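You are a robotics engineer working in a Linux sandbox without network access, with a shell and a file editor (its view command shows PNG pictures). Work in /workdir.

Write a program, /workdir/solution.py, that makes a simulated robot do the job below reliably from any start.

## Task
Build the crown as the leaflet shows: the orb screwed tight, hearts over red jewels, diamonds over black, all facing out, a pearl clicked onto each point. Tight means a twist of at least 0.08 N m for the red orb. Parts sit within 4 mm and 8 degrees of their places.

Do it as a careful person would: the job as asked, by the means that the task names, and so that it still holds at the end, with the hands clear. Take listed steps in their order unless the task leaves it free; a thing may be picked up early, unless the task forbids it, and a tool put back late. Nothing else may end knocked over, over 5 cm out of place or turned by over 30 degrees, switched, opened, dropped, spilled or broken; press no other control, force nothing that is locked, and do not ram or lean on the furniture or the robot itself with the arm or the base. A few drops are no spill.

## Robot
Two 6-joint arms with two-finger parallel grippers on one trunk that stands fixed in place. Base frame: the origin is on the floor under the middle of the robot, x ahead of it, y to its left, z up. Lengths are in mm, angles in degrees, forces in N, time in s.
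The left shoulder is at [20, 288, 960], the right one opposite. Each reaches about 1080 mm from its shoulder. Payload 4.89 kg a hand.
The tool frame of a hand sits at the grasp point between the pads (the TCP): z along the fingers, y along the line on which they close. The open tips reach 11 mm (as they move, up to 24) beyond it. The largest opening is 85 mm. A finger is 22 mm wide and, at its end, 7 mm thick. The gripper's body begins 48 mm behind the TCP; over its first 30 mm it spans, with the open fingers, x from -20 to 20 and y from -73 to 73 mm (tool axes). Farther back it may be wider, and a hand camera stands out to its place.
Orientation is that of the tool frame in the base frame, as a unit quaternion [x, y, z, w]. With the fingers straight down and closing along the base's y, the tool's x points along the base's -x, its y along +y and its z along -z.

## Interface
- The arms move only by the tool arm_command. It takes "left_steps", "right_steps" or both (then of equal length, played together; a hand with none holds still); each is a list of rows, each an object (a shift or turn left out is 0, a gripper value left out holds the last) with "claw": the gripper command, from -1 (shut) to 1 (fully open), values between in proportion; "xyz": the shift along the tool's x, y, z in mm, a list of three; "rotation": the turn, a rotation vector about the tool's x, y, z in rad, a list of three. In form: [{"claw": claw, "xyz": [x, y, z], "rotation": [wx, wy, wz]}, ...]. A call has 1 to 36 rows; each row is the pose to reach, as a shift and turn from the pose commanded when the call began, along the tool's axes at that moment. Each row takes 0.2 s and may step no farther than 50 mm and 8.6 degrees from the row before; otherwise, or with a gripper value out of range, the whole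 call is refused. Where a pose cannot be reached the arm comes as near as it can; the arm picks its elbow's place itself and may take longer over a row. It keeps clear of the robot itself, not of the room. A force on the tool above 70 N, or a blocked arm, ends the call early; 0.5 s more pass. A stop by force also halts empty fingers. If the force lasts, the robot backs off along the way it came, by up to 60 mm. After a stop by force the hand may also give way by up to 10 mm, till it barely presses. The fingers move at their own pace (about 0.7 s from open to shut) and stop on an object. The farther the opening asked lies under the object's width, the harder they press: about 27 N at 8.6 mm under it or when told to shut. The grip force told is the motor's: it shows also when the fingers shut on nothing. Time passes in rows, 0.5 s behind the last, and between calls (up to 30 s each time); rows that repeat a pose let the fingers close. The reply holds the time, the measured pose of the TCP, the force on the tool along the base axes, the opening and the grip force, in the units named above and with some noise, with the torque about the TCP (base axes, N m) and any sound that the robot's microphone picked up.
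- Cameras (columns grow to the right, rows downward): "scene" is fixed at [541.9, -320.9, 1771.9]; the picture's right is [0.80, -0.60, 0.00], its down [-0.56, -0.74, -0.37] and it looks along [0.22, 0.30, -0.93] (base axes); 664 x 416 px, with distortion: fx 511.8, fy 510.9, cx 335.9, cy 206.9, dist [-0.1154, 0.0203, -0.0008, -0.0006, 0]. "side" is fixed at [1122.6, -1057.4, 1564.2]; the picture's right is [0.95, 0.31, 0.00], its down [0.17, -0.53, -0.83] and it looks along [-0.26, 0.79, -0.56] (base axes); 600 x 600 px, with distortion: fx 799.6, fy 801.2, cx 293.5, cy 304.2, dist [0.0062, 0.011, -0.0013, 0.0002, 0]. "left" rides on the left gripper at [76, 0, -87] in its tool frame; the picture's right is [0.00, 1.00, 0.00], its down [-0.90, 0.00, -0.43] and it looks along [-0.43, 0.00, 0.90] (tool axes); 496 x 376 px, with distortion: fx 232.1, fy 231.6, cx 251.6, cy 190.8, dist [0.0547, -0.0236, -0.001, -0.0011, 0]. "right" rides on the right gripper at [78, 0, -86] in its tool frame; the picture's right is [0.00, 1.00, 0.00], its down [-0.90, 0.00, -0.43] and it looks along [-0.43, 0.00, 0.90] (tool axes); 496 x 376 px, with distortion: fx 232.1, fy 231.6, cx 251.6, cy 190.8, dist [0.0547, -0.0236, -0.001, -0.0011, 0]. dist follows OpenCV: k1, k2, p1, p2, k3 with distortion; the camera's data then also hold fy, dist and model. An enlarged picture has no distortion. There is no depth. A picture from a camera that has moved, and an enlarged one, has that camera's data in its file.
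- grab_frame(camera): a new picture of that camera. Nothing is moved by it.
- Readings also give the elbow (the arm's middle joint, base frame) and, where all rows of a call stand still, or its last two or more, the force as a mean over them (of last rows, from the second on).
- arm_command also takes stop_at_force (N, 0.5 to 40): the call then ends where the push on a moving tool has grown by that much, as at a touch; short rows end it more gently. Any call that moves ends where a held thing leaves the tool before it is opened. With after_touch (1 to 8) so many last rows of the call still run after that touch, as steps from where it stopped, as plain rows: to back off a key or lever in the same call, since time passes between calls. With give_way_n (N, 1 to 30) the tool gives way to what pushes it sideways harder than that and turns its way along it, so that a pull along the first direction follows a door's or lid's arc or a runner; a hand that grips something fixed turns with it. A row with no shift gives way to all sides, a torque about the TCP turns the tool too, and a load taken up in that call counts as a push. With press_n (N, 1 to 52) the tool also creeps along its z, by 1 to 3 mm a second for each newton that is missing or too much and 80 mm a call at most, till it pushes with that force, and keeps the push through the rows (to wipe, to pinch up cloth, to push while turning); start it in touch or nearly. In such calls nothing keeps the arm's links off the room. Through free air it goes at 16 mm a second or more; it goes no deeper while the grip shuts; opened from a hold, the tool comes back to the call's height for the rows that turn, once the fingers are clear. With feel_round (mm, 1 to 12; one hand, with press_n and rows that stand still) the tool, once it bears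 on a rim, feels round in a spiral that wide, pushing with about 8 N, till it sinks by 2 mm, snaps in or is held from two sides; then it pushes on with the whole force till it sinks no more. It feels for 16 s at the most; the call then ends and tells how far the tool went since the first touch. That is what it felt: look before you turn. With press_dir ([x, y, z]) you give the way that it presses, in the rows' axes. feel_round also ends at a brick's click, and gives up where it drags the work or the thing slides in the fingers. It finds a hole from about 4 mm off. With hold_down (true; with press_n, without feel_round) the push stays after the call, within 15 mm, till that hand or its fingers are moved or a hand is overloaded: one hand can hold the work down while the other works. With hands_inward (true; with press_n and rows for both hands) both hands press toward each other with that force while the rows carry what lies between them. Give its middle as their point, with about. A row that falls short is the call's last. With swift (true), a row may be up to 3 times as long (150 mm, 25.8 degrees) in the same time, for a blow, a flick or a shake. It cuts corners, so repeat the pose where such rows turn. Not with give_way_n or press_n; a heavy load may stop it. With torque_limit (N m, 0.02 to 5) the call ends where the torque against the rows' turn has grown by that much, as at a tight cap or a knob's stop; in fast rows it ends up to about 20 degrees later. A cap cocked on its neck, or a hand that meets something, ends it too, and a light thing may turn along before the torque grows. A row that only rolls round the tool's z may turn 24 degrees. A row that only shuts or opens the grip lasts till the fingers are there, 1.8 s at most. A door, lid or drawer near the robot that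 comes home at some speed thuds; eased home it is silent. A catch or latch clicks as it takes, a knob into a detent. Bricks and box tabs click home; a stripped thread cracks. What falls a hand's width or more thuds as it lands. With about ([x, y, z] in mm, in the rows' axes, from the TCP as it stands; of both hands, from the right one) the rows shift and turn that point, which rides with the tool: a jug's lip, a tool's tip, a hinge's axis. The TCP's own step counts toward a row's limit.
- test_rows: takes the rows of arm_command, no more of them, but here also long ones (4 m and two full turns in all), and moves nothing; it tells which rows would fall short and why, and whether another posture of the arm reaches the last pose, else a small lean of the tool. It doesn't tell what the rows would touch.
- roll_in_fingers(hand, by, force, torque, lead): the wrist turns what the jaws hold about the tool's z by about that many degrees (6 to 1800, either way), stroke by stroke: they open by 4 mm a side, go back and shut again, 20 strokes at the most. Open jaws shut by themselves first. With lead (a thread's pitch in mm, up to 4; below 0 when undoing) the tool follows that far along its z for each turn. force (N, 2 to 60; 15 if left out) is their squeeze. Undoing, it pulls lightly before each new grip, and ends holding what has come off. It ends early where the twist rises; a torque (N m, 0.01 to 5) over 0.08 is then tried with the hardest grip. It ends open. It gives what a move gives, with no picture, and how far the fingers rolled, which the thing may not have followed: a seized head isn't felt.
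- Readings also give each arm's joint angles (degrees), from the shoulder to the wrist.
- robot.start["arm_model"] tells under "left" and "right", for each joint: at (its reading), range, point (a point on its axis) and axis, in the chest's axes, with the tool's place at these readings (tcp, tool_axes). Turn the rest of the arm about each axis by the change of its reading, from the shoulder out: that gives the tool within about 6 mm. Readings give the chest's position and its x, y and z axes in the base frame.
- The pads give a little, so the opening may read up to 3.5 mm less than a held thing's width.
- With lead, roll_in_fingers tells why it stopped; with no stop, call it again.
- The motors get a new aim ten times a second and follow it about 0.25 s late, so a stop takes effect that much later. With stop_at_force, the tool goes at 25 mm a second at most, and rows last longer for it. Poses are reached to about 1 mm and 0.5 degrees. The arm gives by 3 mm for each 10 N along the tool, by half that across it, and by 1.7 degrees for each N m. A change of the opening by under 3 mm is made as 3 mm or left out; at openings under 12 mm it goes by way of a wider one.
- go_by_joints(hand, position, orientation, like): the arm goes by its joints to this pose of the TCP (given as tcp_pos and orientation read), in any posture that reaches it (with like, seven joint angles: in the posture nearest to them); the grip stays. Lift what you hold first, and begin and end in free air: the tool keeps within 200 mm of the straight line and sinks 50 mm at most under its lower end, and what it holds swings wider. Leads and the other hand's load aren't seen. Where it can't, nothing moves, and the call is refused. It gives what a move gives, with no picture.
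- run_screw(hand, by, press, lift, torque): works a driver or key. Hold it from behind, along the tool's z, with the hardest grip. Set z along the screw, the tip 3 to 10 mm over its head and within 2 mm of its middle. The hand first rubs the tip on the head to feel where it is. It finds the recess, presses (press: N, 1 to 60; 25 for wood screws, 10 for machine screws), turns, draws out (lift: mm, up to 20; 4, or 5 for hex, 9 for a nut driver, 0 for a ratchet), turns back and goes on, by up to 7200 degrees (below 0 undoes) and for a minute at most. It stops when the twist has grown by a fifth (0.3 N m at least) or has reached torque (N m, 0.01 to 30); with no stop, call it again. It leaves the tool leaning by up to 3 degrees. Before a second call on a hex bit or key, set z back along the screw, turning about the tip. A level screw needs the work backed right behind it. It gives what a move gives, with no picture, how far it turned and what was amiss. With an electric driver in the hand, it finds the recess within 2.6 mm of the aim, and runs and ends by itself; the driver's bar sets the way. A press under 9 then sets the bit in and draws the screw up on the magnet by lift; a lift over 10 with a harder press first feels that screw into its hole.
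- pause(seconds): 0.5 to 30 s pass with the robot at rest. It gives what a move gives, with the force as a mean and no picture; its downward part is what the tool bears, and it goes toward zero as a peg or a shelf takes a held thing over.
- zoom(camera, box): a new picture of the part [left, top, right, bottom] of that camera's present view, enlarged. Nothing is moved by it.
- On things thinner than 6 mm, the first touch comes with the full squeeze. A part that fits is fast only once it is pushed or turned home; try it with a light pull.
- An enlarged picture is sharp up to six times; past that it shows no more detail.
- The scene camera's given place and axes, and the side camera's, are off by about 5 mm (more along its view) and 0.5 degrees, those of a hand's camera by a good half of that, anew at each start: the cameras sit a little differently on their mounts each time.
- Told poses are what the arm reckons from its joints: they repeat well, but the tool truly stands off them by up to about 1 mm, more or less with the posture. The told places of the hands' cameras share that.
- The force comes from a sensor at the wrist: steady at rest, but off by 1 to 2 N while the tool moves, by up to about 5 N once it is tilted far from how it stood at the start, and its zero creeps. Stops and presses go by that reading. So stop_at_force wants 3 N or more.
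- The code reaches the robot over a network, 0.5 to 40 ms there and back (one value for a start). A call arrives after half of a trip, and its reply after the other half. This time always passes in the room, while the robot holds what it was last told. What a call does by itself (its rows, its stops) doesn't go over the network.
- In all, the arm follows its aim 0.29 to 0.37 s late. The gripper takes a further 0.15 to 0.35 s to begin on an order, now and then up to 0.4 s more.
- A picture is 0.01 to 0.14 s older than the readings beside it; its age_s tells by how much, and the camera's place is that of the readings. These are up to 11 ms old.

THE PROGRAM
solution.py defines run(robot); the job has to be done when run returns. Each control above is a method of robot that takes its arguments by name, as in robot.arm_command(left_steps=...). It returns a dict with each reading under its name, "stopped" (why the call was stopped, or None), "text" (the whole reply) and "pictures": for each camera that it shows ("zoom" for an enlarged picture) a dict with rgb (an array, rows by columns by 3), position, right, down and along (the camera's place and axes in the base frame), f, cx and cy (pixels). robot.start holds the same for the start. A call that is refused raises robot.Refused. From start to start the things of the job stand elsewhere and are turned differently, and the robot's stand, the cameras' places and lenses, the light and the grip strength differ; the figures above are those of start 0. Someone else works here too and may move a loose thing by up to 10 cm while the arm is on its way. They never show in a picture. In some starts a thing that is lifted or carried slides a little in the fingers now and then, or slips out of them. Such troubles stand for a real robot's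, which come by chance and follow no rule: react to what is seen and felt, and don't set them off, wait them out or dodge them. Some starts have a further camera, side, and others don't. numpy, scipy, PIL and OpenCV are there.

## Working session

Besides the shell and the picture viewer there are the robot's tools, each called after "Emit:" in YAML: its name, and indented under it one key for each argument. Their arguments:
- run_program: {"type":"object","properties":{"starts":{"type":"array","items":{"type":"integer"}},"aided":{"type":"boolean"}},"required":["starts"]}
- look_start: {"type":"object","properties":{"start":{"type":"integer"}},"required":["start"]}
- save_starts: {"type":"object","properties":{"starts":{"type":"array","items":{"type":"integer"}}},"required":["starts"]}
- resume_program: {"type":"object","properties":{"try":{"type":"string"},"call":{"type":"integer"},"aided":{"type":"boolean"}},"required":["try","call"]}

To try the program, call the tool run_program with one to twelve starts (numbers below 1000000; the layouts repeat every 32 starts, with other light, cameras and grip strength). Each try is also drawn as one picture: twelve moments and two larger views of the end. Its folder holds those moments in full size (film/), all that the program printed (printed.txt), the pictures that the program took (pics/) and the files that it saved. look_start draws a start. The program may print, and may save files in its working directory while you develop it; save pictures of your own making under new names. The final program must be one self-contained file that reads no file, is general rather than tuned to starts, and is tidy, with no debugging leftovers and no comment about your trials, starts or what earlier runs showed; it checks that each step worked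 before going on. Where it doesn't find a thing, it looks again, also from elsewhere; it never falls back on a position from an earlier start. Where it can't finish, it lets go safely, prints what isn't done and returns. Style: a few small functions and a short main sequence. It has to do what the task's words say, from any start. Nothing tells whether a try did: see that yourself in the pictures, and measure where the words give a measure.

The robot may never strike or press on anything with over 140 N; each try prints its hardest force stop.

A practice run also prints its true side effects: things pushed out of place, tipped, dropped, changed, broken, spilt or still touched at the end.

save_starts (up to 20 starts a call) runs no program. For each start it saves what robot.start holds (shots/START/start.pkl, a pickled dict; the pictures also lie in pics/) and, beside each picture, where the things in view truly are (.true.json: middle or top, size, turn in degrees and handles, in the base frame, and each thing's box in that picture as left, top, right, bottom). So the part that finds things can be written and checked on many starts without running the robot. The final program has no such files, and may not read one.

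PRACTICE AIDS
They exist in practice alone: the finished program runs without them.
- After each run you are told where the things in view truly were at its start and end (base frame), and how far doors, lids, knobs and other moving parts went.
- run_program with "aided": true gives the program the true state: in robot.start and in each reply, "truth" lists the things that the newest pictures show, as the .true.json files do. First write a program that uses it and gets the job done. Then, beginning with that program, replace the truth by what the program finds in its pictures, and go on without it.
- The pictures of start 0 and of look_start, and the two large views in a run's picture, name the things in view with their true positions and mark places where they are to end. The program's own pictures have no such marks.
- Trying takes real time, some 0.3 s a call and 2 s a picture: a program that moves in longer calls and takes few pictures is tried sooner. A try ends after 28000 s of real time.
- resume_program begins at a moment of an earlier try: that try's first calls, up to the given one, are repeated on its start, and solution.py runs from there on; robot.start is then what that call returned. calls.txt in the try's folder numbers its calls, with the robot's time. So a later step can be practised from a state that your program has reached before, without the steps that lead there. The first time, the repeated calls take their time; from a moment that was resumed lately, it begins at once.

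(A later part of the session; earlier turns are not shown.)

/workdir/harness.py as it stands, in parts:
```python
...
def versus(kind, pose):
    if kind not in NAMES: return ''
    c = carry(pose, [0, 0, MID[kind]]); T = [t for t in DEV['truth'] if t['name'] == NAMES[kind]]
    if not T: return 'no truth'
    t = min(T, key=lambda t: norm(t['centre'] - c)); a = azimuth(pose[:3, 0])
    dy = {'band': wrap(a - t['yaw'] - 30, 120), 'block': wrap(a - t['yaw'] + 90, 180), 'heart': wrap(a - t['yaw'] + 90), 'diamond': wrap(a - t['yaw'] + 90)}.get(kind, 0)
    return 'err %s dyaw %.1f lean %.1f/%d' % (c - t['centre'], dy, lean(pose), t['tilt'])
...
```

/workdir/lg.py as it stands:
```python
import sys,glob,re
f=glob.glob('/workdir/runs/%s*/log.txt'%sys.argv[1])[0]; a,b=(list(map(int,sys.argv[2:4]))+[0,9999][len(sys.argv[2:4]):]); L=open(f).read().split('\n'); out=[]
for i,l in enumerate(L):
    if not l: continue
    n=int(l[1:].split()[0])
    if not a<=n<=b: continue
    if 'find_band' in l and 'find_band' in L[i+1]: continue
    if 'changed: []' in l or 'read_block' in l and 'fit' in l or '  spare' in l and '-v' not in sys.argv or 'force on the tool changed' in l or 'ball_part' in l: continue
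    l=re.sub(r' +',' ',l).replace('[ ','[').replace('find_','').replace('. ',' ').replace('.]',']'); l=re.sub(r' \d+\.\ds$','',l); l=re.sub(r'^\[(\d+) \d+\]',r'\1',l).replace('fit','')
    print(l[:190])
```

Emit:
run_program:
  starts: [1024,1025,1026,1029,1033,1035]
  aided: true

```text
start 1024: the program ran to its end; ended at 980 s after 396 calls; force stops 0; side effects: none; picture: runs/033_start1024/film.png
truly, at the start (base frame, mm): crown band middle [860.0, -39.0, 776.0], turned 49.0 degrees; tall heart point middle [708.0, 69.0, 799.0], turned -50.0 degrees; short diamond point middle [868.0, -245.0, 788.0], turned -45.0 degrees; tall heart point middle [816.0, 159.0, 799.0], turned -50.0 degrees; short diamond point middle [762.0, 114.0, 788.0], turned -50.0 degrees; tall heart point middle [966.0, -146.0, 799.0], turned -45.0 degrees; short diamond point middle [917.0, -196.0, 788.0], turned -45.0 degrees; pearl middle [556.0, 216.0, 750.0], turned -114.0 degrees; pearl middle [903.0, -314.0, 750.0], turned 83.0 degrees; pearl middle [603.0, 122.0, 750.0], turned -49.0 degrees; pearl middle [945.0, -259.0, 750.0], turned -121.0 degrees; pearl middle [659.0, -129.0, 750.0], turned -48.0 degrees; pearl middle [869.0, -354.0, 750.0], turned 3.0 degrees; red orb middle [698.0, -167.0, 754.0], turned -100.0 degrees; slotted block middle [762.0, 114.0, 753.0], turned -50.0 degrees
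truly, at the end (base frame, mm): crown band middle [863.0, -37.0, 776.0], turned -173.0 degrees; tall heart point middle [934.0, -67.0, 818.0], turned 67.0 degrees; short diamond point middle [792.0, -8.0, 807.0], turned -113.0 degrees; tall heart point middle [802.0, -84.0, 818.0], turned -53.0 degrees; short diamond point middle [924.0, 9.0, 807.0], turned 127.0 degrees; tall heart point middle [854.0, 38.0, 818.0], turned -173.0 degrees; short diamond point middle [873.0, -113.0, 807.0], turned 7.0 degrees; pearl middle [854.0, 38.0, 874.0], turned 179.0 degrees; pearl middle [924.0, 9.0, 852.0], turned 72.0 degrees; pearl middle [792.0, -8.0, 852.0], turned -108.0 degrees; pearl middle [934.0, -67.0, 874.0], turned -63.0 degrees; pearl middle [802.0, -84.0, 874.0], turned -74.0 degrees; pearl middle [873.0, -113.0, 852.0], turned -19.0 degrees; red orb middle [863.0, -37.0, 823.0], turned -34.0 degrees
The crown is built.

start 1025: the program ran to its end; ended at 901 s after 390 calls; force stops 0; side effects: none; picture: runs/033_start1025/film.png
truly, at the start (base frame, mm): crown band middle [796.0, -54.0, 776.0], turned 123.0 degrees; tall heart point middle [748.0, 140.0, 799.0], turned -90.0 degrees; short diamond point middle [755.0, -276.0, 788.0], turned -86.0 degrees; tall heart point middle [888.0, 140.0, 799.0], turned -90.0 degrees; short diamond point middle [818.0, 140.0, 788.0], turned -90.0 degrees; tall heart point middle [895.0, -266.0, 799.0], turned -86.0 degrees; short diamond point middle [825.0, -271.0, 788.0], turned -86.0 degrees; pearl middle [929.0, 269.0, 750.0], turned -126.0 degrees; pearl middle [727.0, -349.0, 750.0], turned -100.0 degrees; pearl middle [951.0, 78.0, 750.0], turned -118.0 degrees; pearl middle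 [808.0, -480.0, 750.0], turned -83.0 degrees; pearl middle [698.0, 240.0, 750.0], turned 62.0 degrees; pearl middle [863.0, -369.0, 750.0], turned 79.0 degrees; red orb middle [752.0, 219.0, 754.0], turned -178.0 degrees; rib section middle [688.0, -571.0, 754.0], turned -82.0 degrees; slotted block middle [825.0, -271.0, 753.0], turned -86.0 degrees
truly, at the end (base frame, mm): crown band middle [795.0, -55.0, 776.0], turned 72.0 degrees; tall heart point middle [780.0, 20.0, 818.0], turned -168.0 degrees; short diamond point middle [852.0, -4.0, 807.0], turned 132.0 degrees; tall heart point middle [738.0, -106.0, 818.0], turned -48.0 degrees; short diamond point middle [810.0, -130.0, 807.0], turned 12.0 degrees; tall heart point middle [868.0, -79.0, 818.0], turned 72.0 degrees; short diamond point middle [722.0, -31.0, 807.0], turned -108.0 degrees; pearl middle [852.0, -4.0, 852.0], turned -164.0 degrees; pearl middle [810.0, -130.0, 852.0], turned -38.0 degrees; pearl middle [868.0, -79.0, 874.0], turned -136.0 degrees; pearl middle [738.0, -106.0, 874.0], turned -39.0 degrees; pearl middle [722.0, -31.0, 852.0], turned 43.0 degrees; pearl middle [780.0, 20.0, 874.0], turned 121.0 degrees; red orb middle [795.0, -55.0, 823.0], turned 84.0 degrees
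The crown is built.

start 1026: the program ran to its end; ended at 905 s after 380 calls; force stops 0; side effects: none; picture: runs/033_start1026/film.png
truly, at the start (base frame, mm): crown band middle [809.0, -77.0, 776.0], turned -178.0 degrees; tall heart point middle [755.0, 149.0, 799.0], turned -69.0 degrees; short diamond point middle [746.0, -244.0, 788.0], turned -91.0 degrees; tall heart point middle [886.0, 199.0, 799.0], turned -69.0 degrees; short diamond point middle [820.0, 174.0, 788.0], turned -69.0 degrees; tall heart point middle [886.0, -246.0, 799.0], turned -91.0 degrees; short diamond point middle [816.0, -245.0, 788.0], turned -91.0 degrees; pearl middle [1036.0, 9.0, 750.0], turned 51.0 degrees; pearl middle [656.0, -131.0, 750.0], turned 144.0 degrees; pearl middle [1009.0, 191.0, 750.0], turned -159.0 degrees; pearl middle [655.0, -194.0, 750.0], turned 20.0 degrees; pearl middle [809.0, 71.0, 750.0], turned 77.0 degrees; pearl middle [785.0, -310.0, 750.0], turned 34.0 degrees; red orb middle [668.0, 4.0, 754.0], turned 151.0 degrees; rib section middle [688.0, -571.0, 754.0], turned -82.0 degrees; belly section middle [803.0, -570.0, 754.0], turned -78.0 degrees
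truly, at the end (base frame, mm): crown band middle [810.0, -78.0, 776.0], turned -26.0 degrees; tall heart point middle [886.0, -73.0, 818.0], turned 94.0 degrees; short diamond point middle [733.0, -83.0, 807.0], turned -86.0 degrees; tall heart point middle [776.0, -147.0, 818.0], turned -26.0 degrees; short diamond point middle [844.0, -9.0, 807.0], turned 154.0 degrees; tall heart point middle [767.0, -14.0, 818.0], turned -146.0 degrees; short diamond point middle [852.0, -142.0, 807.0], turned 34.0 degrees; pearl middle [852.0, -142.0, 852.0], turned 95.0 degrees; pearl middle [733.0, -83.0, 852.0], turned 147.0 degrees; pearl middle [886.0, -73.0, 874.0], turned -175.0 degrees; pearl middle [776.0, -147.0, 874.0], turned 27.0 degrees; pearl middle [844.0, -9.0, 852.0], turned 80.0 degrees; pearl middle [767.0, -14.0, 874.0], turned 138.0 degrees; red orb middle [810.0, -78.0, 823.0], turned -14.0 degrees
The crown is built.

start 1029: the program ran to its end; ended at 876 s after 374 calls; force stops 0; side effects: none; picture: runs/033_start1029/film.png
truly, at the start (base frame, mm): crown band middle [769.0, -62.0, 776.0], turned -33.0 degrees; tall heart point middle [599.0, 19.0, 799.0], turned -33.0 degrees; short diamond point middle [881.0, -228.0, 788.0], turned -44.0 degrees; tall heart point middle [675.0, 136.0, 799.0], turned -33.0 degrees; short diamond point middle [637.0, 77.0, 788.0], turned -33.0 degrees; tall heart point middle [979.0, -128.0, 799.0], turned -44.0 degrees; short diamond point middle [930.0, -178.0, 788.0], turned -44.0 degrees; pearl middle [372.0, 47.0, 750.0], turned 140.0 degrees; pearl middle [547.0, -215.0, 750.0], turned 135.0 degrees; pearl middle [546.0, 127.0, 750.0], turned 69.0 degrees; pearl middle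 [803.0, -238.0, 750.0], turned -26.0 degrees; pearl middle [468.0, -22.0, 750.0], turned 170.0 degrees; pearl middle [1068.0, -321.0, 750.0], turned 30.0 degrees; red orb middle [558.0, -94.0, 754.0], turned 175.0 degrees; slotted block middle [637.0, 77.0, 753.0], turned -33.0 degrees; leaflet middle [920.0, 178.0, 873.0], turned -47.0 degrees
truly, at the end (base frame, mm): crown band middle [769.0, -61.0, 776.0], turned -70.0 degrees; tall heart point middle [783.0, 14.0, 818.0], turned 170.0 degrees; short diamond point middle [841.0, -36.0, 807.0], turned 110.0 degrees; tall heart point middle [828.0, -111.0, 818.0], turned 50.0 degrees; short diamond point middle [711.0, -12.0, 807.0], turned -130.0 degrees; tall heart point middle [698.0, -88.0, 818.0], turned -70.0 degrees; short diamond point middle [756.0, -137.0, 807.0], turned -10.0 degrees; pearl middle [711.0, -12.0, 852.0], turned 141.0 degrees; pearl middle [828.0, -111.0, 874.0], turned 166.0 degrees; pearl middle [698.0, -88.0, 874.0], turned 48.0 degrees; pearl middle [783.0, 14.0, 874.0], turned 0.0 degrees; pearl middle [756.0, -137.0, 852.0], turned 151.0 degrees; pearl middle [841.0, -36.0, 852.0], turned 70.0 degrees; red orb middle [769.0, -61.0, 823.0], turned 161.0 degrees
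Trouble: the pearl is not where it was expected
The crown is built.

start 1033: the program ran to its end; ended at 977 s after 402 calls; force stops 0; side effects: none; picture: runs/033_start1033/film.png
truly, at the start (base frame, mm): crown band middle [913.0, 133.0, 776.0], turned 175.0 degrees; tall heart point middle [783.0, 297.0, 799.0], turned -90.0 degrees; short diamond point middle [776.0, -114.0, 788.0], turned -84.0 degrees; tall heart point middle [923.0, 297.0, 799.0], turned -90.0 degrees; short diamond point middle [853.0, 297.0, 788.0], turned -90.0 degrees; tall heart point middle [915.0, -98.0, 799.0], turned -84.0 degrees; short diamond point middle [845.0, -106.0, 788.0], turned -84.0 degrees; pearl middle [787.0, 201.0, 750.0], turned 159.0 degrees; pearl middle [884.0, -19.0, 750.0], turned 25.0 degrees; pearl middle [840.0, 393.0, 750.0], turned -135.0 degrees; pearl middle [676.0, -157.0, 750.0], turned -68.0 degrees; pearl middle [772.0, 437.0, 750.0], turned -69.0 degrees; pearl middle [974.0, -225.0, 750.0], turned -137.0 degrees; red orb middle [718.0, 113.0, 754.0], turned -89.0 degrees; slotted block middle [853.0, 297.0, 753.0], turned -90.0 degrees; slotted block middle [845.0, -106.0, 753.0], turned -84.0 degrees
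truly, at the end (base frame, mm): crown band middle [915.0, 137.0, 776.0], turned -60.0 degrees; tall heart point middle [981.0, 99.0, 818.0], turned 60.0 degrees; short diamond point middle [848.0, 175.0, 807.0], turned -120.0 degrees; tall heart point middle [914.0, 213.0, 818.0], turned -180.0 degrees; short diamond point middle [981.0, 176.0, 807.0], turned 120.0 degrees; tall heart point middle [849.0, 98.0, 818.0], turned -60.0 degrees; short diamond point middle [915.0, 60.0, 807.0], turned 0.0 degrees; pearl middle [914.0, 213.0, 874.0], turned 125.0 degrees; pearl middle [915.0, 60.0, 852.0], turned -4.0 degrees; pearl middle [981.0, 176.0, 852.0], turned 176.0 degrees; pearl middle [849.0, 98.0, 874.0], turned -74.0 degrees; pearl middle [848.0, 175.0, 852.0], turned -113.0 degrees; pearl middle [981.0, 99.0, 874.0], turned -108.0 degrees; red orb middle [915.0, 137.0, 823.0], turned -64.0 degrees
The crown is built.

start 1035: the program ran to its end; ended at 888 s after 372 calls; force stops 0; side effects: none; picture: runs/033_start1035/film.png
truly, at the start (base frame, mm): crown band middle [778.0, -95.0, 776.0], turned 41.0 degrees; tall heart point middle [582.0, -9.0, 799.0], turned -32.0 degrees; short diamond point middle [752.0, -371.0, 788.0], turned -56.0 degrees; tall heart point middle [656.0, 110.0, 799.0], turned -32.0 degrees; short diamond point middle [619.0, 51.0, 788.0], turned -32.0 degrees; tall heart point middle [867.0, -292.0, 799.0], turned -56.0 degrees; short diamond point middle [809.0, -332.0, 788.0], turned -56.0 degrees; pearl middle [610.0, -179.0, 750.0], turned -41.0 degrees; pearl middle [971.0, -446.0, 750.0], turned -153.0 degrees; pearl middle [622.0, 212.0, 750.0], turned -101.0 degrees; pearl middle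 [1052.0, -355.0, 750.0], turned -123.0 degrees; pearl middle [676.0, -177.0, 750.0], turned 67.0 degrees; pearl middle [979.0, -94.0, 750.0], turned 94.0 degrees; red orb middle [527.0, -100.0, 754.0], turned 178.0 degrees; slotted block middle [809.0, -332.0, 753.0], turned -56.0 degrees; slotted block middle [619.0, 51.0, 753.0], turned -32.0 degrees
truly, at the end (base frame, mm): crown band middle [780.0, -96.0, 776.0], turned -12.0 degrees; tall heart point middle [723.0, -45.0, 818.0], turned -132.0 degrees; short diamond point middle [795.0, -21.0, 807.0], turned 168.0 degrees; tall heart point middle [853.0, -72.0, 818.0], turned 108.0 degrees; short diamond point middle [707.0, -120.0, 807.0], turned -72.0 degrees; tall heart point middle [765.0, -171.0, 818.0], turned -12.0 degrees; short diamond point middle [837.0, -147.0, 807.0], turned 48.0 degrees; pearl middle [765.0, -171.0, 874.0], turned -43.0 degrees; pearl middle [837.0, -147.0, 852.0], turned -114.0 degrees; pearl middle [723.0, -45.0, 874.0], turned -123.0 degrees; pearl middle [795.0, -21.0, 852.0], turned -106.0 degrees; pearl middle [707.0, -120.0, 852.0], turned 65.0 degrees; pearl middle [853.0, -72.0, 874.0], turned 72.0 degrees; red orb middle [780.0, -96.0, 823.0], turned 177.0 degrees
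The crown is built.
```

Emit:
run_program:
  starts: [1036,1037,1038,1039,1040,1041,1042,1043,1044,1045,1046,1047]
  aided: false

```text
start 1036: the program ran to its end; ended at 835 s after 359 calls; force stops 0; side effects: none; picture: runs/034_start1036/film.png
truly, at the start (base frame, mm): crown band middle [763.0, 83.0, 776.0], turned -3.0 degrees; tall heart point middle [712.0, 276.0, 799.0], turned -98.0 degrees; short diamond point middle [758.0, -102.0, 788.0], turned -94.0 degrees; tall heart point middle [850.0, 256.0, 799.0], turned -98.0 degrees; short diamond point middle [781.0, 266.0, 788.0], turned -98.0 degrees; tall heart point middle [897.0, -110.0, 799.0], turned -94.0 degrees; short diamond point middle [828.0, -106.0, 788.0], turned -94.0 degrees; pearl middle [755.0, 429.0, 750.0], turned -76.0 degrees; pearl middle [905.0, -200.0, 750.0], turned -44.0 degrees; pearl middle [956.0, 179.0, 750.0], turned 65.0 degrees; pearl middle [853.0, -335.0, 750.0], turned 84.0 degrees; pearl middle [678.0, 395.0, 750.0], turned -19.0 degrees; pearl middle [841.0, -206.0, 750.0], turned -67.0 degrees; red orb middle [932.0, 88.0, 754.0], turned 19.0 degrees; slotted block middle [781.0, 266.0, 753.0], turned -98.0 degrees; rib section middle [688.0, -421.0, 754.0], turned -82.0 degrees
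truly, at the end (base frame, mm): crown band middle [767.0, 81.0, 776.0], turned -38.0 degrees; tall heart point middle [738.0, 152.0, 818.0], turned -159.0 degrees; short diamond point middle [691.0, 92.0, 807.0], turned -98.0 degrees; tall heart point middle [842.0, 70.0, 818.0], turned 82.0 degrees; short diamond point middle [795.0, 10.0, 807.0], turned 22.0 degrees; tall heart point middle [719.0, 21.0, 818.0], turned -38.0 degrees; short diamond point middle [815.0, 141.0, 807.0], turned 142.0 degrees; pearl middle [719.0, 21.0, 874.0], turned -88.0 degrees; pearl middle [842.0, 70.0, 874.0], turned -12.0 degrees; pearl middle [815.0, 141.0, 852.0], turned 56.0 degrees; pearl middle [795.0, 10.0, 852.0], turned 112.0 degrees; pearl middle [691.0, 92.0, 852.0], turned -41.0 degrees; pearl middle [738.0, 152.0, 874.0], turned -33.0 degrees; red orb middle [767.0, 81.0, 823.0], turned 70.0 degrees
The crown is built.

start 1037: the program ran to its end; ended at 1006 s after 411 calls; force stops 0; side effects: none; picture: runs/034_start1037/film.png
truly, at the start (base frame, mm): crown band middle [865.0, 13.0, 776.0], turned -78.0 degrees; tall heart point middle [770.0, 181.0, 799.0], turned -75.0 degrees; short diamond point middle [683.0, -220.0, 788.0], turned -72.0 degrees; tall heart point middle [905.0, 218.0, 799.0], turned -75.0 degrees; short diamond point middle [837.0, 200.0, 788.0], turned -75.0 degrees; tall heart point middle [816.0, -177.0, 799.0], turned -72.0 degrees; short diamond point middle [749.0, -198.0, 788.0], turned -72.0 degrees; pearl middle [631.0, 200.0, 750.0], turned 5.0 degrees; pearl middle [622.0, -77.0, 750.0], turned 87.0 degrees; pearl middle [749.0, 365.0, 750.0], turned -9.0 degrees; pearl middle [945.0, -160.0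, 750.0], turned -64.0 degrees; pearl middle [719.0, -20.0, 750.0], turned 84.0 degrees; pearl middle [798.0, -304.0, 750.0], turned -90.0 degrees; red orb middle [638.0, 20.0, 754.0], turned 113.0 degrees; slotted block middle [837.0, 200.0, 753.0], turned -75.0 degrees; slotted block middle [749.0, -198.0, 753.0], turned -72.0 degrees
truly, at the end (base frame, mm): crown band middle [865.0, 13.0, 776.0], turned -125.0 degrees; tall heart point middle [802.0, 57.0, 818.0], turned -125.0 degrees; short diamond point middle [796.0, -19.0, 807.0], turned -65.0 degrees; tall heart point middle [859.0, -63.0, 818.0], turned -5.0 degrees; short diamond point middle [872.0, 89.0, 807.0], turned 175.0 degrees; tall heart point middle [935.0, 46.0, 818.0], turned 115.0 degrees; short diamond point middle [928.0, -31.0, 807.0], turned 55.0 degrees; pearl middle [802.0, 57.0, 874.0], turned -9.0 degrees; pearl middle [796.0, -19.0, 852.0], turned 92.0 degrees; pearl middle [872.0, 89.0, 852.0], turned -43.0 degrees; pearl middle [935.0, 46.0, 874.0], turned -38.0 degrees; pearl middle [928.0, -31.0, 852.0], turned 90.0 degrees; pearl middle [859.0, -63.0, 874.0], turned -65.0 degrees; red orb middle [865.0, 13.0, 823.0], turned 144.0 degrees
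Trouble: the pearl is not where it was expected
Trouble: the pearl is not where it was expected
Trouble: the pearl is not where it was expected
The crown is built.

start 1038: the program ran to its end; ended at 917 s after 384 calls; force stops 0; side effects: none; picture: runs/034_start1038/film.png
truly, at the start (base frame, mm): crown band middle [850.0, -140.0, 776.0], turned 88.0 degrees; tall heart point middle [856.0, 164.0, 799.0], turned -118.0 degrees; short diamond point middle [758.0, -299.0, 788.0], turned -97.0 degrees; tall heart point middle [979.0, 98.0, 799.0], turned -118.0 degrees; short diamond point middle [917.0, 131.0, 788.0], turned -118.0 degrees; tall heart point middle [897.0, -316.0, 799.0], turned -97.0 degrees; short diamond point middle [828.0, -308.0, 788.0], turned -97.0 degrees; pearl middle [883.0, -11.0, 750.0], turned 29.0 degrees; pearl middle [969.0, -302.0, 750.0], turned 121.0 degrees; pearl middle [855.0, 274.0, 750.0], turned 179.0 degrees; pearl middle [1003.0, -188.0, 750.0], turned -90.0 degrees; pearl middle [685.0, 76.0, 750.0], turned -114.0 degrees; pearl middle [640.0, -140.0, 750.0], turned -98.0 degrees; red orb middle [734.0, 133.0, 754.0], turned 6.0 degrees; slotted block middle [828.0, -308.0, 753.0], turned -97.0 degrees
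truly, at the end (base frame, mm): crown band middle [854.0, -141.0, 776.0], turned 163.0 degrees; tall heart point middle [779.0, -158.0, 818.0], turned -77.0 degrees; short diamond point middle [831.0, -214.0, 807.0], turned -17.0 degrees; tall heart point middle [906.0, -197.0, 818.0], turned 43.0 degrees; short diamond point middle [801.0, -85.0, 807.0], turned -137.0 degrees; tall heart point middle [876.0, -68.0, 818.0], turned 163.0 degrees; short diamond point middle [928.0, -124.0, 807.0], turned 103.0 degrees; pearl middle [876.0, -68.0, 874.0], turned 38.0 degrees; pearl middle [906.0, -197.0, 874.0], turned 135.0 degrees; pearl middle [779.0, -158.0, 874.0], turned 132.0 degrees; pearl middle [928.0, -124.0, 852.0], turned -118.0 degrees; pearl middle [801.0, -85.0, 852.0], turned -121.0 degrees; pearl middle [831.0, -214.0, 852.0], turned -104.0 degrees; red orb middle [854.0, -141.0, 823.0], turned -126.0 degrees
The crown is built.

start 1039: the program ran to its end; ended at 1530 s after 625 calls; force stops 0; side effects: none; picture: runs/034_start1039/film.png
truly, at the start (base frame, mm): crown band middle [898.0, -64.0, 776.0], turned -86.0 degrees; tall heart point middle [827.0, 157.0, 799.0], turned -65.0 degrees; short diamond point middle [785.0, -268.0, 788.0], turned -101.0 degrees; tall heart point middle [954.0, 216.0, 799.0], turned -65.0 degrees; short diamond point middle [891.0, 186.0, 788.0], turned -65.0 degrees; tall heart point middle [922.0, -295.0, 799.0], turned -101.0 degrees; short diamond point middle [854.0, -281.0, 788.0], turned -101.0 degrees; pearl middle [773.0, -144.0, 750.0], turned 159.0 degrees; pearl middle [662.0, -354.0, 750.0], turned -170.0 degrees; pearl middle [772.0, 46.0, 750.0], turned -36.0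 degrees; pearl middle [728.0, -21.0, 750.0], turned -63.0 degrees; pearl middle [688.0, 135.0, 750.0], turned 75.0 degrees; pearl middle [680.0, -68.0, 750.0], turned -91.0 degrees; red orb middle [851.0, -398.0, 754.0], turned -122.0 degrees; slotted block middle [891.0, 186.0, 753.0], turned -65.0 degrees; slotted block middle [854.0, -281.0, 753.0], turned -101.0 degrees
truly, at the end (base frame, mm): crown band middle [897.0, -64.0, 776.0], turned 1.0 degrees; tall heart point middle [898.0, -141.0, 818.0], turned 1.0 degrees; short diamond point middle [964.0, -101.0, 807.0], turned 61.0 degrees; tall heart point middle [963.0, -25.0, 818.0], turned 121.0 degrees; short diamond point middle [831.0, -103.0, 807.0], turned -59.0 degrees; tall heart point middle [830.0, -27.0, 818.0], turned -119.0 degrees; short diamond point middle [896.0, 13.0, 807.0], turned -179.0 degrees; pearl middle [896.0, 13.0, 852.0], turned 170.0 degrees; pearl middle [831.0, -103.0, 852.0], turned -139.0 degrees; pearl middle [963.0, -25.0, 874.0], turned -47.0 degrees; pearl middle [964.0, -101.0, 852.0], turned -68.0 degrees; pearl middle [830.0, -27.0, 874.0], turned 47.0 degrees; pearl middle [898.0, -141.0, 874.0], turned -100.0 degrees; red orb middle [897.0, -64.0, 823.0], turned -50.0 degrees
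Trouble: the orb is not in the fingers
Trouble: the heart is not where it was expected
Trouble: the right hand was stopped: stopped in row 6 (right hand): the held thing left the tool; the commanded pose is now the measured one
The crown is built.

start 1040: the program ran to its end; ended at 818 s after 351 calls; force stops 0; side effects: none; picture: runs/034_start1040/film.png
truly, at the start (base frame, mm): crown band middle [848.0, -95.0, 776.0], turned 21.0 degrees; tall heart point middle [748.0, 90.0, 799.0], turned -90.0 degrees; short diamond point middle [736.0, -342.0, 788.0], turned -76.0 degrees; tall heart point middle [888.0, 90.0, 799.0], turned -90.0 degrees; short diamond point middle [818.0, 90.0, 788.0], turned -90.0 degrees; tall heart point middle [872.0, -309.0, 799.0], turned -76.0 degrees; short diamond point middle [804.0, -325.0, 788.0], turned -76.0 degrees; pearl middle [927.0, 271.0, 750.0], turned 93.0 degrees; pearl middle [673.0, -416.0, 750.0], turned -157.0 degrees; pearl middle [640.0, 150.0, 750.0], turned 58.0 degrees; pearl middle [851.0, -501.0, 750.0], turned 42.0 degrees; pearl middle [685.0, 49.0, 750.0], turned 84.0 degrees; pearl middle [919.0, -436.0, 750.0], turned 7.0 degrees; red orb middle [661.0, -135.0, 754.0], turned -126.0 degrees; slotted block middle [804.0, -325.0, 753.0], turned -76.0 degrees; rib section middle [688.0, -621.0, 754.0], turned -82.0 degrees
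truly, at the end (base frame, mm): crown band middle [852.0, -97.0, 776.0], turned 13.0 degrees; tall heart point middle [908.0, -45.0, 818.0], turned 133.0 degrees; short diamond point middle [795.0, -149.0, 807.0], turned -47.0 degrees; tall heart point middle [869.0, -172.0, 818.0], turned 13.0 degrees; short diamond point middle [835.0, -22.0, 807.0], turned -167.0 degrees; tall heart point middle [778.0, -74.0, 818.0], turned -107.0 degrees; short diamond point middle [925.0, -119.0, 807.0], turned 73.0 degrees; pearl middle [908.0, -45.0, 874.0], turned 57.0 degrees; pearl middle [795.0, -149.0, 852.0], turned -134.0 degrees; pearl middle [778.0, -74.0, 874.0], turned 42.0 degrees; pearl middle [869.0, -172.0, 874.0], turned 85.0 degrees; pearl middle [835.0, -22.0, 852.0], turned 47.0 degrees; pearl middle [925.0, -119.0, 852.0], turned 31.0 degrees; red orb middle [852.0, -97.0, 823.0], turned -157.0 degrees
The crown is built.

start 1041: the program ran to its end; ended at 2513 s after 883 calls; force stops 0; side effects: crown pearl on the floor; picture: runs/034_start1041/film.png
truly, at the start (base frame, mm): crown band middle [901.0, -23.0, 776.0], turned 96.0 degrees; tall heart point middle [694.0, 216.0, 799.0], turned -94.0 degrees; short diamond point middle [759.0, -246.0, 788.0], turned -83.0 degrees; tall heart point middle [834.0, 207.0, 799.0], turned -94.0 degrees; short diamond point middle [764.0, 211.0, 788.0], turned -94.0 degrees; tall heart point middle [898.0, -228.0, 799.0], turned -83.0 degrees; short diamond point middle [828.0, -237.0, 788.0], turned -83.0 degrees; pearl middle [736.0, 23.0, 750.0], turned -75.0 degrees; pearl middle [657.0, -277.0, 750.0], turned 157.0 degrees; pearl middle [752.0, 70.0, 750.0], turned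 123.0 degrees; pearl middle [907.0, -157.0, 750.0], turned 169.0 degrees; pearl middle [684.0, 46.0, 750.0], turned -21.0 degrees; pearl middle [717.0, -79.0, 750.0], turned -19.0 degrees; red orb middle [710.0, -26.0, 754.0], turned -1.0 degrees; slotted block middle [764.0, 211.0, 753.0], turned -94.0 degrees; slotted block middle [828.0, -237.0, 753.0], turned -83.0 degrees
truly, at the end (base frame, mm): crown band middle [906.0, -19.0, 776.0], turned -44.0 degrees; tall heart point middle [885.0, 54.0, 818.0], turned -164.0 degrees; short diamond point middle [832.0, -1.0, 807.0], turned -104.0 degrees; tall heart point middle [980.0, -38.0, 818.0], turned 76.0 degrees; short diamond point middle [959.0, 36.0, 807.0], turned 136.0 degrees; tall heart point middle [853.0, -74.0, 818.0], turned -44.0 degrees; short diamond point middle [927.0, -93.0, 807.0], turned 16.0 degrees; pearl middle [927.0, -93.0, 852.0], turned -69.0 degrees; pearl middle [853.0, -74.0, 874.0], turned -174.0 degrees; pearl middle [885.0, 54.0, 874.0], turned 129.0 degrees; pearl middle [980.0, -38.0, 874.0], turned -175.0 degrees; pearl middle [832.0, -1.0, 852.0], turned -35.0 degrees; pearl middle [-63.0, -224.0, 9.0], turned 161.0 degrees; red orb middle [906.0, -19.0, 823.0], turned 4.0 degrees
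Trouble: the right hand was stopped: stopped in row 10 (right hand): the held thing left the tool; the commanded pose is now the measured one
Trouble: the pearl is not where it was expected
Trouble: no pearl is to be seen
Trouble: the pearl is not where it was expected
Trouble: the pearl is not where it was expected
Trouble: the pearl is not where it was expected
Trouble: no pearl is to be seen
Trouble: no pearl is to be seen
Trouble: the pearl is not where it was expected
Trouble: no pearl is to be seen
Trouble: the pearl is not where it was expected
Trouble: no pearl is to be seen
Trouble: no pearl is to be seen
Trouble: no pearl is to be seen
Trouble: no pearl is to be seen
Not done: pearl

start 1042: the program ran to its end; ended at 856 s after 363 calls; force stops 0; side effects: none; picture: runs/034_start1042/film.png
truly, at the start (base frame, mm): crown band middle [788.0, 50.0, 776.0], turned 154.0 degrees; tall heart point middle [749.0, 248.0, 799.0], turned -95.0 degrees; short diamond point middle [743.0, -155.0, 788.0], turned -86.0 degrees; tall heart point middle [888.0, 235.0, 799.0], turned -95.0 degrees; short diamond point middle [819.0, 242.0, 788.0], turned -95.0 degrees; tall heart point middle [883.0, -146.0, 799.0], turned -86.0 degrees; short diamond point middle [813.0, -151.0, 788.0], turned -86.0 degrees; pearl middle [989.0, 245.0, 750.0], turned 163.0 degrees; pearl middle [960.0, -318.0, 750.0], turned 88.0 degrees; pearl middle [731.0, 339.0, 750.0], turned 63.0 degrees; pearl middle [844.0, -292.0, 750.0], turned 115.0 degrees; pearl middle [671.0, 228.0, 750.0], turned -137.0 degrees; pearl middle [945.0, -55.0, 750.0], turned -56.0 degrees; red orb middle [661.0, -111.0, 754.0], turned 153.0 degrees; slotted block middle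 [813.0, -151.0, 753.0], turned -86.0 degrees; rib section middle [688.0, -471.0, 754.0], turned -82.0 degrees
truly, at the end (base frame, mm): crown band middle [790.0, 49.0, 776.0], turned 149.0 degrees; tall heart point middle [713.0, 50.0, 818.0], turned -91.0 degrees; short diamond point middle [866.0, 48.0, 807.0], turned 89.0 degrees; tall heart point middle [827.0, -17.0, 818.0], turned 29.0 degrees; short diamond point middle [752.0, 116.0, 807.0], turned -151.0 degrees; tall heart point middle [829.0, 115.0, 818.0], turned 149.0 degrees; short diamond point middle [751.0, -16.0, 807.0], turned -31.0 degrees; pearl middle [829.0, 115.0, 874.0], turned 142.0 degrees; pearl middle [827.0, -17.0, 874.0], turned 107.0 degrees; pearl middle [713.0, 50.0, 874.0], turned 44.0 degrees; pearl middle [751.0, -16.0, 852.0], turned 133.0 degrees; pearl middle [752.0, 116.0, 852.0], turned -137.0 degrees; pearl middle [866.0, 48.0, 852.0], turned -37.0 degrees; red orb middle [790.0, 49.0, 823.0], turned -56.0 degrees
Trouble: the orb is not where it was expected
The crown is built.

start 1043: the program ran to its end; ended at 928 s after 391 calls; force stops 0; side effects: none; picture: runs/034_start1043/film.png
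truly, at the start (base frame, mm): crown band middle [866.0, 32.0, 776.0], turned -110.0 degrees; tall heart point middle [741.0, 206.0, 799.0], turned -81.0 degrees; short diamond point middle [782.0, -213.0, 788.0], turned -62.0 degrees; tall heart point middle [880.0, 227.0, 799.0], turned -81.0 degrees; short diamond point middle [810.0, 216.0, 788.0], turned -81.0 degrees; tall heart point middle [906.0, -148.0, 799.0], turned -62.0 degrees; short diamond point middle [844.0, -180.0, 788.0], turned -62.0 degrees; pearl middle [791.0, 412.0, 750.0], turned 88.0 degrees; pearl middle [689.0, -315.0, 750.0], turned -171.0 degrees; pearl middle [907.0, 337.0, 750.0], turned -30.0 degrees; pearl middle [889.0, -290.0, 750.0], turned 37.0 degrees; pearl middle [1007.0, 249.0, 750.0], turned 169.0 degrees; pearl middle [997.0, -231.0, 750.0], turned -107.0 degrees; red orb middle [698.0, -195.0, 754.0], turned -99.0 degrees; slotted block middle [810.0, 216.0, 753.0], turned -81.0 degrees
truly, at the end (base frame, mm): crown band middle [868.0, 33.0, 776.0], turned 174.0 degrees; tall heart point middle [876.0, 109.0, 818.0], turned 174.0 degrees; short diamond point middle [806.0, 78.0, 807.0], turned -126.0 degrees; tall heart point middle [798.0, 2.0, 818.0], turned -66.0 degrees; short diamond point middle [938.0, 64.0, 807.0], turned 114.0 degrees; tall heart point middle [930.0, -12.0, 818.0], turned 54.0 degrees; short diamond point middle [860.0, -43.0, 807.0], turned -6.0 degrees; pearl middle [806.0, 78.0, 852.0], turned 47.0 degrees; pearl middle [798.0, 2.0, 874.0], turned -143.0 degrees; pearl middle [876.0, 109.0, 874.0], turned -43.0 degrees; pearl middle [860.0, -43.0, 852.0], turned 61.0 degrees; pearl middle [938.0, 64.0, 852.0], turned 148.0 degrees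; pearl middle [930.0, -12.0, 874.0], turned -83.0 degrees; red orb middle [868.0, 33.0, 823.0], turned 112.0 degrees
Trouble: the orb is not where it was expected
The crown is built.

start 1044: the program ran to its end; ended at 978 s after 398 calls; force stops 0; side effects: none; picture: runs/034_start1044/film.png
truly, at the start (base frame, mm): crown band middle [838.0, -50.0, 776.0], turned 56.0 degrees; tall heart point middle [778.0, 136.0, 799.0], turned -90.0 degrees; short diamond point middle [809.0, -237.0, 788.0], turned -96.0 degrees; tall heart point middle [918.0, 135.0, 799.0], turned -90.0 degrees; short diamond point middle [848.0, 135.0, 788.0], turned -90.0 degrees; tall heart point middle [948.0, -253.0, 799.0], turned -96.0 degrees; short diamond point middle [878.0, -245.0, 788.0], turned -96.0 degrees; pearl middle [995.0, 9.0, 750.0], turned 79.0 degrees; pearl middle [704.0, -365.0, 750.0], turned 54.0 degrees; pearl middle [703.0, 198.0, 750.0], turned 69.0 degrees; pearl middle [817.0, -372.0, 750.0], turned -38.0 degrees; pearl middle [1003.0, 76.0, 750.0], turned -56.0 degrees; pearl middle [721.0, -300.0, 750.0], turned 107.0 degrees; red orb middle [701.0, -245.0, 754.0], turned -178.0 degrees
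truly, at the end (base frame, mm): crown band middle [844.0, -50.0, 776.0], turned -68.0 degrees; tall heart point middle [855.0, 26.0, 818.0], turned 172.0 degrees; short diamond point middle [834.0, -126.0, 807.0], turned -8.0 degrees; tall heart point middle [773.0, -78.0, 818.0], turned -68.0 degrees; short diamond point middle [915.0, -21.0, 807.0], turned 112.0 degrees; tall heart point middle [904.0, -97.0, 818.0], turned 52.0 degrees; short diamond point middle [784.0, -2.0, 807.0], turned -128.0 degrees; pearl middle [834.0, -126.0, 852.0], turned 101.0 degrees; pearl middle [784.0, -2.0, 852.0], turned -2.0 degrees; pearl middle [915.0, -21.0, 852.0], turned -12.0 degrees; pearl middle [773.0, -78.0, 874.0], turned -64.0 degrees; pearl middle [904.0, -97.0, 874.0], turned -152.0 degrees; pearl middle [855.0, 26.0, 874.0], turned 50.0 degrees; red orb middle [844.0, -50.0, 823.0], turned 63.0 degrees
Trouble: the pearl is not where it was expected
The crown is built.

start 1045: the program ran to its end; ended at 867 s after 362 calls; force stops 0; side effects: none; picture: runs/034_start1045/film.png
truly, at the start (base frame, mm): crown band middle [808.0, 64.0, 776.0], turned 6.0 degrees; tall heart point middle [792.0, 243.0, 799.0], turned -87.0 degrees; short diamond point middle [743.0, -94.0, 788.0], turned -94.0 degrees; tall heart point middle [931.0, 251.0, 799.0], turned -87.0 degrees; short diamond point middle [862.0, 247.0, 788.0], turned -87.0 degrees; tall heart point middle [883.0, -105.0, 799.0], turned -94.0 degrees; short diamond point middle [813.0, -100.0, 788.0], turned -94.0 degrees; pearl middle [979.0, 347.0, 750.0], turned -55.0 degrees; pearl middle [985.0, -35.0, 750.0], turned -60.0 degrees; pearl middle [663.0, 229.0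, 750.0], turned -161.0 degrees; pearl middle [794.0, -270.0, 750.0], turned 92.0 degrees; pearl middle [766.0, 412.0, 750.0], turned 144.0 degrees; pearl middle [754.0, -299.0, 750.0], turned 136.0 degrees; red orb middle [854.0, -252.0, 754.0], turned -27.0 degrees; rib section middle [688.0, -421.0, 754.0], turned -82.0 degrees; belly section middle [803.0, -420.0, 754.0], turned -78.0 degrees
truly, at the end (base frame, mm): crown band middle [809.0, 65.0, 776.0], turned -69.0 degrees; tall heart point middle [821.0, 140.0, 818.0], turned 171.0 degrees; short diamond point middle [796.0, -11.0, 807.0], turned -9.0 degrees; tall heart point middle [737.0, 38.0, 818.0], turned -69.0 degrees; short diamond point middle [880.0, 92.0, 807.0], turned 111.0 degrees; tall heart point middle [868.0, 16.0, 818.0], turned 51.0 degrees; short diamond point middle [749.0, 113.0, 807.0], turned -129.0 degrees; pearl middle [880.0, 92.0, 852.0], turned -75.0 degrees; pearl middle [868.0, 16.0, 874.0], turned -37.0 degrees; pearl middle [749.0, 113.0, 852.0], turned -165.0 degrees; pearl middle [796.0, -11.0, 852.0], turned 112.0 degrees; pearl middle [821.0, 140.0, 874.0], turned 123.0 degrees; pearl middle [737.0, 38.0, 874.0], turned 175.0 degrees; red orb middle [809.0, 65.0, 823.0], turned 136.0 degrees
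The crown is built.

start 1046: the program ran to its end; ended at 961 s after 391 calls; force stops 0; side effects: none; picture: runs/034_start1046/film.png
truly, at the start (base frame, mm): crown band middle [839.0, 17.0, 776.0], turned -180.0 degrees; tall heart point middle [668.0, 191.0, 799.0], turned -82.0 degrees; short diamond point middle [719.0, -160.0, 788.0], turned -90.0 degrees; tall heart point middle [806.0, 211.0, 799.0], turned -82.0 degrees; short diamond point middle [737.0, 201.0, 788.0], turned -82.0 degrees; tall heart point middle [859.0, -161.0, 799.0], turned -90.0 degrees; short diamond point middle [789.0, -161.0, 788.0], turned -90.0 degrees; pearl middle [978.0, 26.0, 750.0], turned 21.0 degrees; pearl middle [656.0, 42.0, 750.0], turned -37.0 degrees; pearl middle [731.0, 331.0, 750.0], turned -29.0 degrees; pearl middle [641.0, -237.0, 750.0], turned -36.0 degrees; pearl middle [781.0, 304.0, 750.0], turned 170.0 degrees; pearl middle [749.0, -277.0, 750.0], turned 14.0 degrees; red orb middle [728.0, -382.0, 754.0], turned 29.0 degrees; slotted block middle [737.0, 201.0, 753.0], turned -82.0 degrees; slotted block middle [789.0, -161.0, 753.0], turned -90.0 degrees
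truly, at the end (base frame, mm): crown band middle [841.0, 18.0, 776.0], turned 128.0 degrees; tall heart point middle [769.0, 47.0, 818.0], turned -112.0 degrees; short diamond point middle [780.0, -29.0, 807.0], turned -52.0 degrees; tall heart point middle [851.0, -57.0, 818.0], turned 8.0 degrees; short diamond point middle [830.0, 94.0, 807.0], turned -172.0 degrees; tall heart point middle [901.0, 66.0, 818.0], turned 128.0 degrees; short diamond point middle [912.0, -10.0, 807.0], turned 68.0 degrees; pearl middle [912.0, -10.0, 852.0], turned 80.0 degrees; pearl middle [851.0, -57.0, 874.0], turned -32.0 degrees; pearl middle [769.0, 47.0, 874.0], turned -51.0 degrees; pearl middle [780.0, -29.0, 852.0], turned -19.0 degrees; pearl middle [901.0, 66.0, 874.0], turned 146.0 degrees; pearl middle [830.0, 94.0, 852.0], turned 52.0 degrees; red orb middle [841.0, 18.0, 823.0], turned 159.0 degrees
The crown is built.

start 1047: the program ran to its end; ended at 1212 s after 487 calls; force stops 0; side effects: none; picture: runs/034_start1047/film.png
truly, at the start (base frame, mm): crown band middle [905.0, -17.0, 776.0], turned -117.0 degrees; tall heart point middle [797.0, 188.0, 799.0], turned -94.0 degrees; short diamond point middle [743.0, -213.0, 788.0], turned -93.0 degrees; tall heart point middle [936.0, 178.0, 799.0], turned -94.0 degrees; short diamond point middle [867.0, 183.0, 788.0], turned -94.0 degrees; tall heart point middle [882.0, -222.0, 799.0], turned -93.0 degrees; short diamond point middle [812.0, -218.0, 788.0], turned -93.0 degrees; pearl middle [716.0, 373.0, 750.0], turned 19.0 degrees; pearl middle [803.0, -401.0, 750.0], turned 160.0 degrees; pearl middle [632.0, 111.0, 750.0], turned 55.0 degrees; pearl middle [736.0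, -63.0, 750.0], turned 142.0 degrees; pearl middle [952.0, 334.0, 750.0], turned -47.0 degrees; pearl middle [676.0, -101.0, 750.0], turned -74.0 degrees; red orb middle [753.0, 325.0, 754.0], turned -14.0 degrees; slotted block middle [867.0, 183.0, 753.0], turned -94.0 degrees; slotted block middle [812.0, -218.0, 753.0], turned -93.0 degrees
truly, at the end (base frame, mm): crown band middle [906.0, -18.0, 776.0], turned 2.0 degrees; tall heart point middle [909.0, -94.0, 818.0], turned 2.0 degrees; short diamond point middle [974.0, -53.0, 807.0], turned 62.0 degrees; tall heart point middle [971.0, 23.0, 818.0], turned 123.0 degrees; short diamond point middle [841.0, -58.0, 807.0], turned -58.0 degrees; tall heart point middle [839.0, 18.0, 818.0], turned -118.0 degrees; short diamond point middle [903.0, 59.0, 807.0], turned -178.0 degrees; pearl middle [841.0, -58.0, 852.0], turned -25.0 degrees; pearl middle [974.0, -53.0, 852.0], turned -168.0 degrees; pearl middle [839.0, 18.0, 874.0], turned 47.0 degrees; pearl middle [903.0, 59.0, 852.0], turned 151.0 degrees; pearl middle [971.0, 23.0, 874.0], turned -74.0 degrees; pearl middle [909.0, -94.0, 874.0], turned -82.0 degrees; red orb middle [906.0, -18.0, 823.0], turned -81.0 degrees
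Trouble: no heart is to be seen
The crown is built.
```

```bash
cd /workdir && for r in 1041 1037 1039 1047 1044; do echo "=== $r"; python3 lg.py 034_start$r | sed 's/no truth//' | grep -B4 -A2 -E "PRINT Trouble" | grep -v -E "== survey|inspect_block|read_block|^--" | cut -c1-150 | head -$([ $r = 1041 ] && echo 12 || echo 22); done
```

```text
=== 1041
316 touch False off [-0 0 -0] F [-0.3 0.1 -0.4] Tz 0.0 w 31.7
318 -> (True, 17.6)
318 put_on pearl [926.8 -92.4 853.4]
319 ! ['heard: thud', 'stopped in row 10 (right hand): the held thing left the tool; the commanded pose is now the measured one']
319 PRINT Trouble: the right hand was stopped: stopped in row 10 (right hand): the held thing left the tool; the commanded pose is now the measured on
320 ! ['heard: thud, thud']
404 064_ball_pearl q 0.80 
404 turn_crown 
404 take -0.54 right pearl at [906 -156 751] tilt 30 roll 112 -> [985.6 -43.1 875.7] tilt 30 roll 1
407 065_ball_pearl q 0.02 
407 PRINT Trouble: the pearl is not where it was expected
412 spot_changes pearl
=== 1037
302 -> True
305 take 0.28 left pearl at [752 366 751] tilt 15 roll 4 -> [875.9 87.2 855.3] tilt 15 roll -12
307 052_ball_pearl q 0.17 
307 PRINT Trouble: the pearl is not where it was expected
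311 take 0.28 left pearl at [752 366 751] tilt 15 roll 4 -> [875.9 87.2 855.3] tilt 15 roll -12
313 053_ball_pearl q 0.16 
313 PRINT Trouble: the pearl is not where it was expected
317 take 0.28 left pearl at [752 366 751] tilt 15 roll 4 -> [875.9 87.2 855.3] tilt 15 roll -12
319 054_ball_pearl q 0.26 
319 PRINT Trouble: the pearl is not where it was expected
323 take 0.28 left pearl at [752 366 751] tilt 15 roll 4 -> [875.9 87.2 855.3] tilt 15 roll -12
=== 1039
22 rearrange 
22 take -0.80 right orb at [852.9 -393.5 756 ] tilt 30 roll 66 -> [690 30 763.8] tilt 54 roll 2
25 009_ball_orb q 0.85 
27 touch False off [0.1 0.3 0.6] F [0.3 -0.1 -0.2] Tz -0.02 w 48.0
28 PRINT Trouble: the orb is not in the fingers
190 touch True off [-0.4 0.4 14.1] F [-0.9 1.6 3.1] Tz -0.1 w 3.9
191 ! ['stopped in row 2 (right hand): it sank and bears again, or is held from two sides; the commanded pose is now the measured one']
191 FEEL dz -8.4 F [0 1.6 3.8] w 3.9
194 035_point_heart q 0.35 d [1.7 -3 0.3] [1.5 -1.4 -3.8] 
194 PRINT Trouble: the heart is not where it was expected
337 take -0.05 right diamond at [784.5 -269.9 767 ] tilt 20 roll -95 -> [832.9 -105 786.9] tilt 20 roll -63
341 057_point_diamond q 0.82 d [0.4 -1.5 0.8] [0.1 -0.4 0.3] 
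343 touch False off [-0.1 -0.1 -0.2] F [0.5 -0.3 0.1] Tz 0.02 w 17.6
345 ! ['stopped in row 6 (right hand): the held thing left the tool; the commanded pose is now the measured one']
345 PRINT Trouble: the right hand was stopped: stopped in row 6 (right hand): the held thing left the tool; the commanded pose is now the measured one
=== 1047
163 touch False off [-0.4 -0.7 0.8] F [-1.6 -0.5 4.2] Tz 0.09 w 3.9
166 028_point_heart q 0.52 d [1.4 -0.1 1.2] [0.1 -0.2 0.8] 
166 -> True
186 PRINT Trouble: no heart is to be seen
194 030_band_band q 0.69 d [-0 0 0.1] [-0 0 -1] 
=== 1044
297 -> True
300 take 0.22 right pearl at [818 -370 751] tilt 15 roll -4 -> [857.4 -125.4 875.1] tilt 15 roll 18
303 052_ball_pearl q 0.03 
303 PRINT Trouble: the pearl is not where it was expected
307 take 0.27 right pearl at [762 -370 751] tilt 15 roll -3 -> [857.4 -125.4 875.1] tilt 15 roll 18
```

```bash
cd /workdir && export OMP_NUM_THREADS=1; python3 lg.py 034_start1047 0 200 | sed 's/no truth//' | grep -E "read_block|->|take|survey|Trouble" | cut -c1-120 | head -32;  python3 lg.py 034_start1039 185 300 | sed 's/no truth//' | grep -v -E "inspect_block|read_block" | cut -c1-140 | head -40; python3 vf.py 034_start1037 52 54 55 -s400
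```

```text
0 == survey; left: o s h h h d d d p p p p p p
15 read_block 
15 -> [('heart', 176), ('diamond', 176), ('heart', 176)]
15 take 0.29 left orb at [742 334 754.9] tilt 15 roll -4 -> [905 -16.2 827.1] tilt 15 roll -8
17 -> (False, 48.4)
17 take -0.22 left orb at [747.4 326.9 755.2] tilt 55 roll 149 -> [670 10 763.8] tilt 32 roll 0
24 -> (True, 29.1)
30 == survey; left: o s h h h d d d p p p p p p
33 take 0.24 right orb at [668 0 754.9] tilt 15 roll -4 -> [905 -16.2 827.1] tilt 15 roll 17
36 -> (False, 48.4)
36 take 0.24 left orb at [670.3 10.9 764.1] tilt 15 roll 4 -> [905 -16.2 827.1] tilt 15 roll -8
45 -> (True, 29.7)
52 -> True
52 == survey; left: s h h h d d d p p p p p p
107 == survey; left: h h h d d d p p p p p p
113 take 0.14 left heart at [797.2 186.9 767 ] tilt 30 roll -75 -> [844.2 29.6 785.7] tilt 30 roll -103
123 -> (True, 3.9)
131 -> True
131 == survey; left: h h d d d p p p p p p
146 == survey; left: h h d d d p p p p p p
149 take -0.04 left heart at [936.8 176.3 767 ] tilt 30 roll 83 -> [849.8 -68.8 786.3] tilt 30 roll 155
157 -> (True, 3.9)
166 -> True
166 == survey; left: h d d d p p p p p p
186 PRINT Trouble: no heart is to be seen
188 == survey; left: h d d d p p p p p p
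199 read_block 
199 -> [('diamond', 176)]
185 -> False
185 put_on heart [936.9 2.9 785.4]
187 033_held_point_heart q 0.45 d [-0.3 -0.6 -1 ] [-0.1 0.2 0.8]  
188 034_band_band q 0.89 d [-0.2 0.2 -0.3] [0 -0.1 0.2] 
190 touch True off [-0.4 0.4 14.1] F [-0.9 1.6 3.1] Tz -0.1 w 3.9
191 ! ['stopped in row 2 (right hand): it sank and bears again, or is held from two sides; the commanded pose is now the measured one']
191 FEEL dz -8.4 F [0 1.6 3.8] w 3.9
194 035_point_heart q 0.35 d [1.7 -3 0.3] [1.5 -1.4 -3.8] 
194 PRINT Trouble: the heart is not where it was expected
196 == survey; left: h d d d p p p p p p
202 -> [('diamond', -155), ('heart', -155)]
207 -> [('diamond', 169), ('diamond', 169)]
210 038_point_heart q 0.09 d [-3.8 1.6 -1 ] [-0.3 0.3 -0.4] 
210 spot_changes heart
210 -> []
219 039_match_heart [936.4 3 ] (array([930.7, 7.4, 799.1]), np.float64(0.01), '')
219 turn_crown 
219 rearrange 
219 take -0.03 left heart at [930.7 7.4 799.1] tilt 14 roll -18 -> [930.7 7.4 799.1] tilt 14 roll -18
222 touch False off [0.2 -0.3 -0.4] F [0.1 0.1 1.2] Tz 0.02 w 24.6
225 -> (True, 10.9)
225 put_aside 
225 lay_down 
227 touch False off [0.2 0.3 -0.2] F [-0.8 0.1 0.6] Tz 0.09 w 10.9
229 == survey; left: h h d d d p p p p p p
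232 spot_changes heart
232 -> [[694.0, 28.0]]
242 040_match_heart [694 28] (array([702.1, 13.5, 743.2]), np.float64(1.0), '')
242 turn_crown 
254 043_band_band q 0.76 d [0 0 0] [-0 -0 0.2] 
254 == survey; left: h h d d d p p p p p p
257 spot_changes heart
257 -> [[694.0, 26.0]]
267 044_match_heart [694 26] (array([703 , 12.8, 742 ]), np.float64(1.0), '')
267 take -0.09 right heart at [703 12.8 742 ] tilt 35 roll 70 -> [898 -140.2 786.1] tilt 53 roll 100
272 045_point_heart q 0.81 d [1.6 -1.8 0.5] [0.4 0.4 -1.9] 
274 touch False off [0.5 0.6 2 ] F [0 0.3 4.1] Tz -0.01 w 23.8
277 -> (True, 10.9)
277 put_on heart [898 -140.2 786.1]
280 046_hanging_point_heart q 0.75 d [-0.8 0 -1.3] [-0.6 -0.2 0.4]  
```

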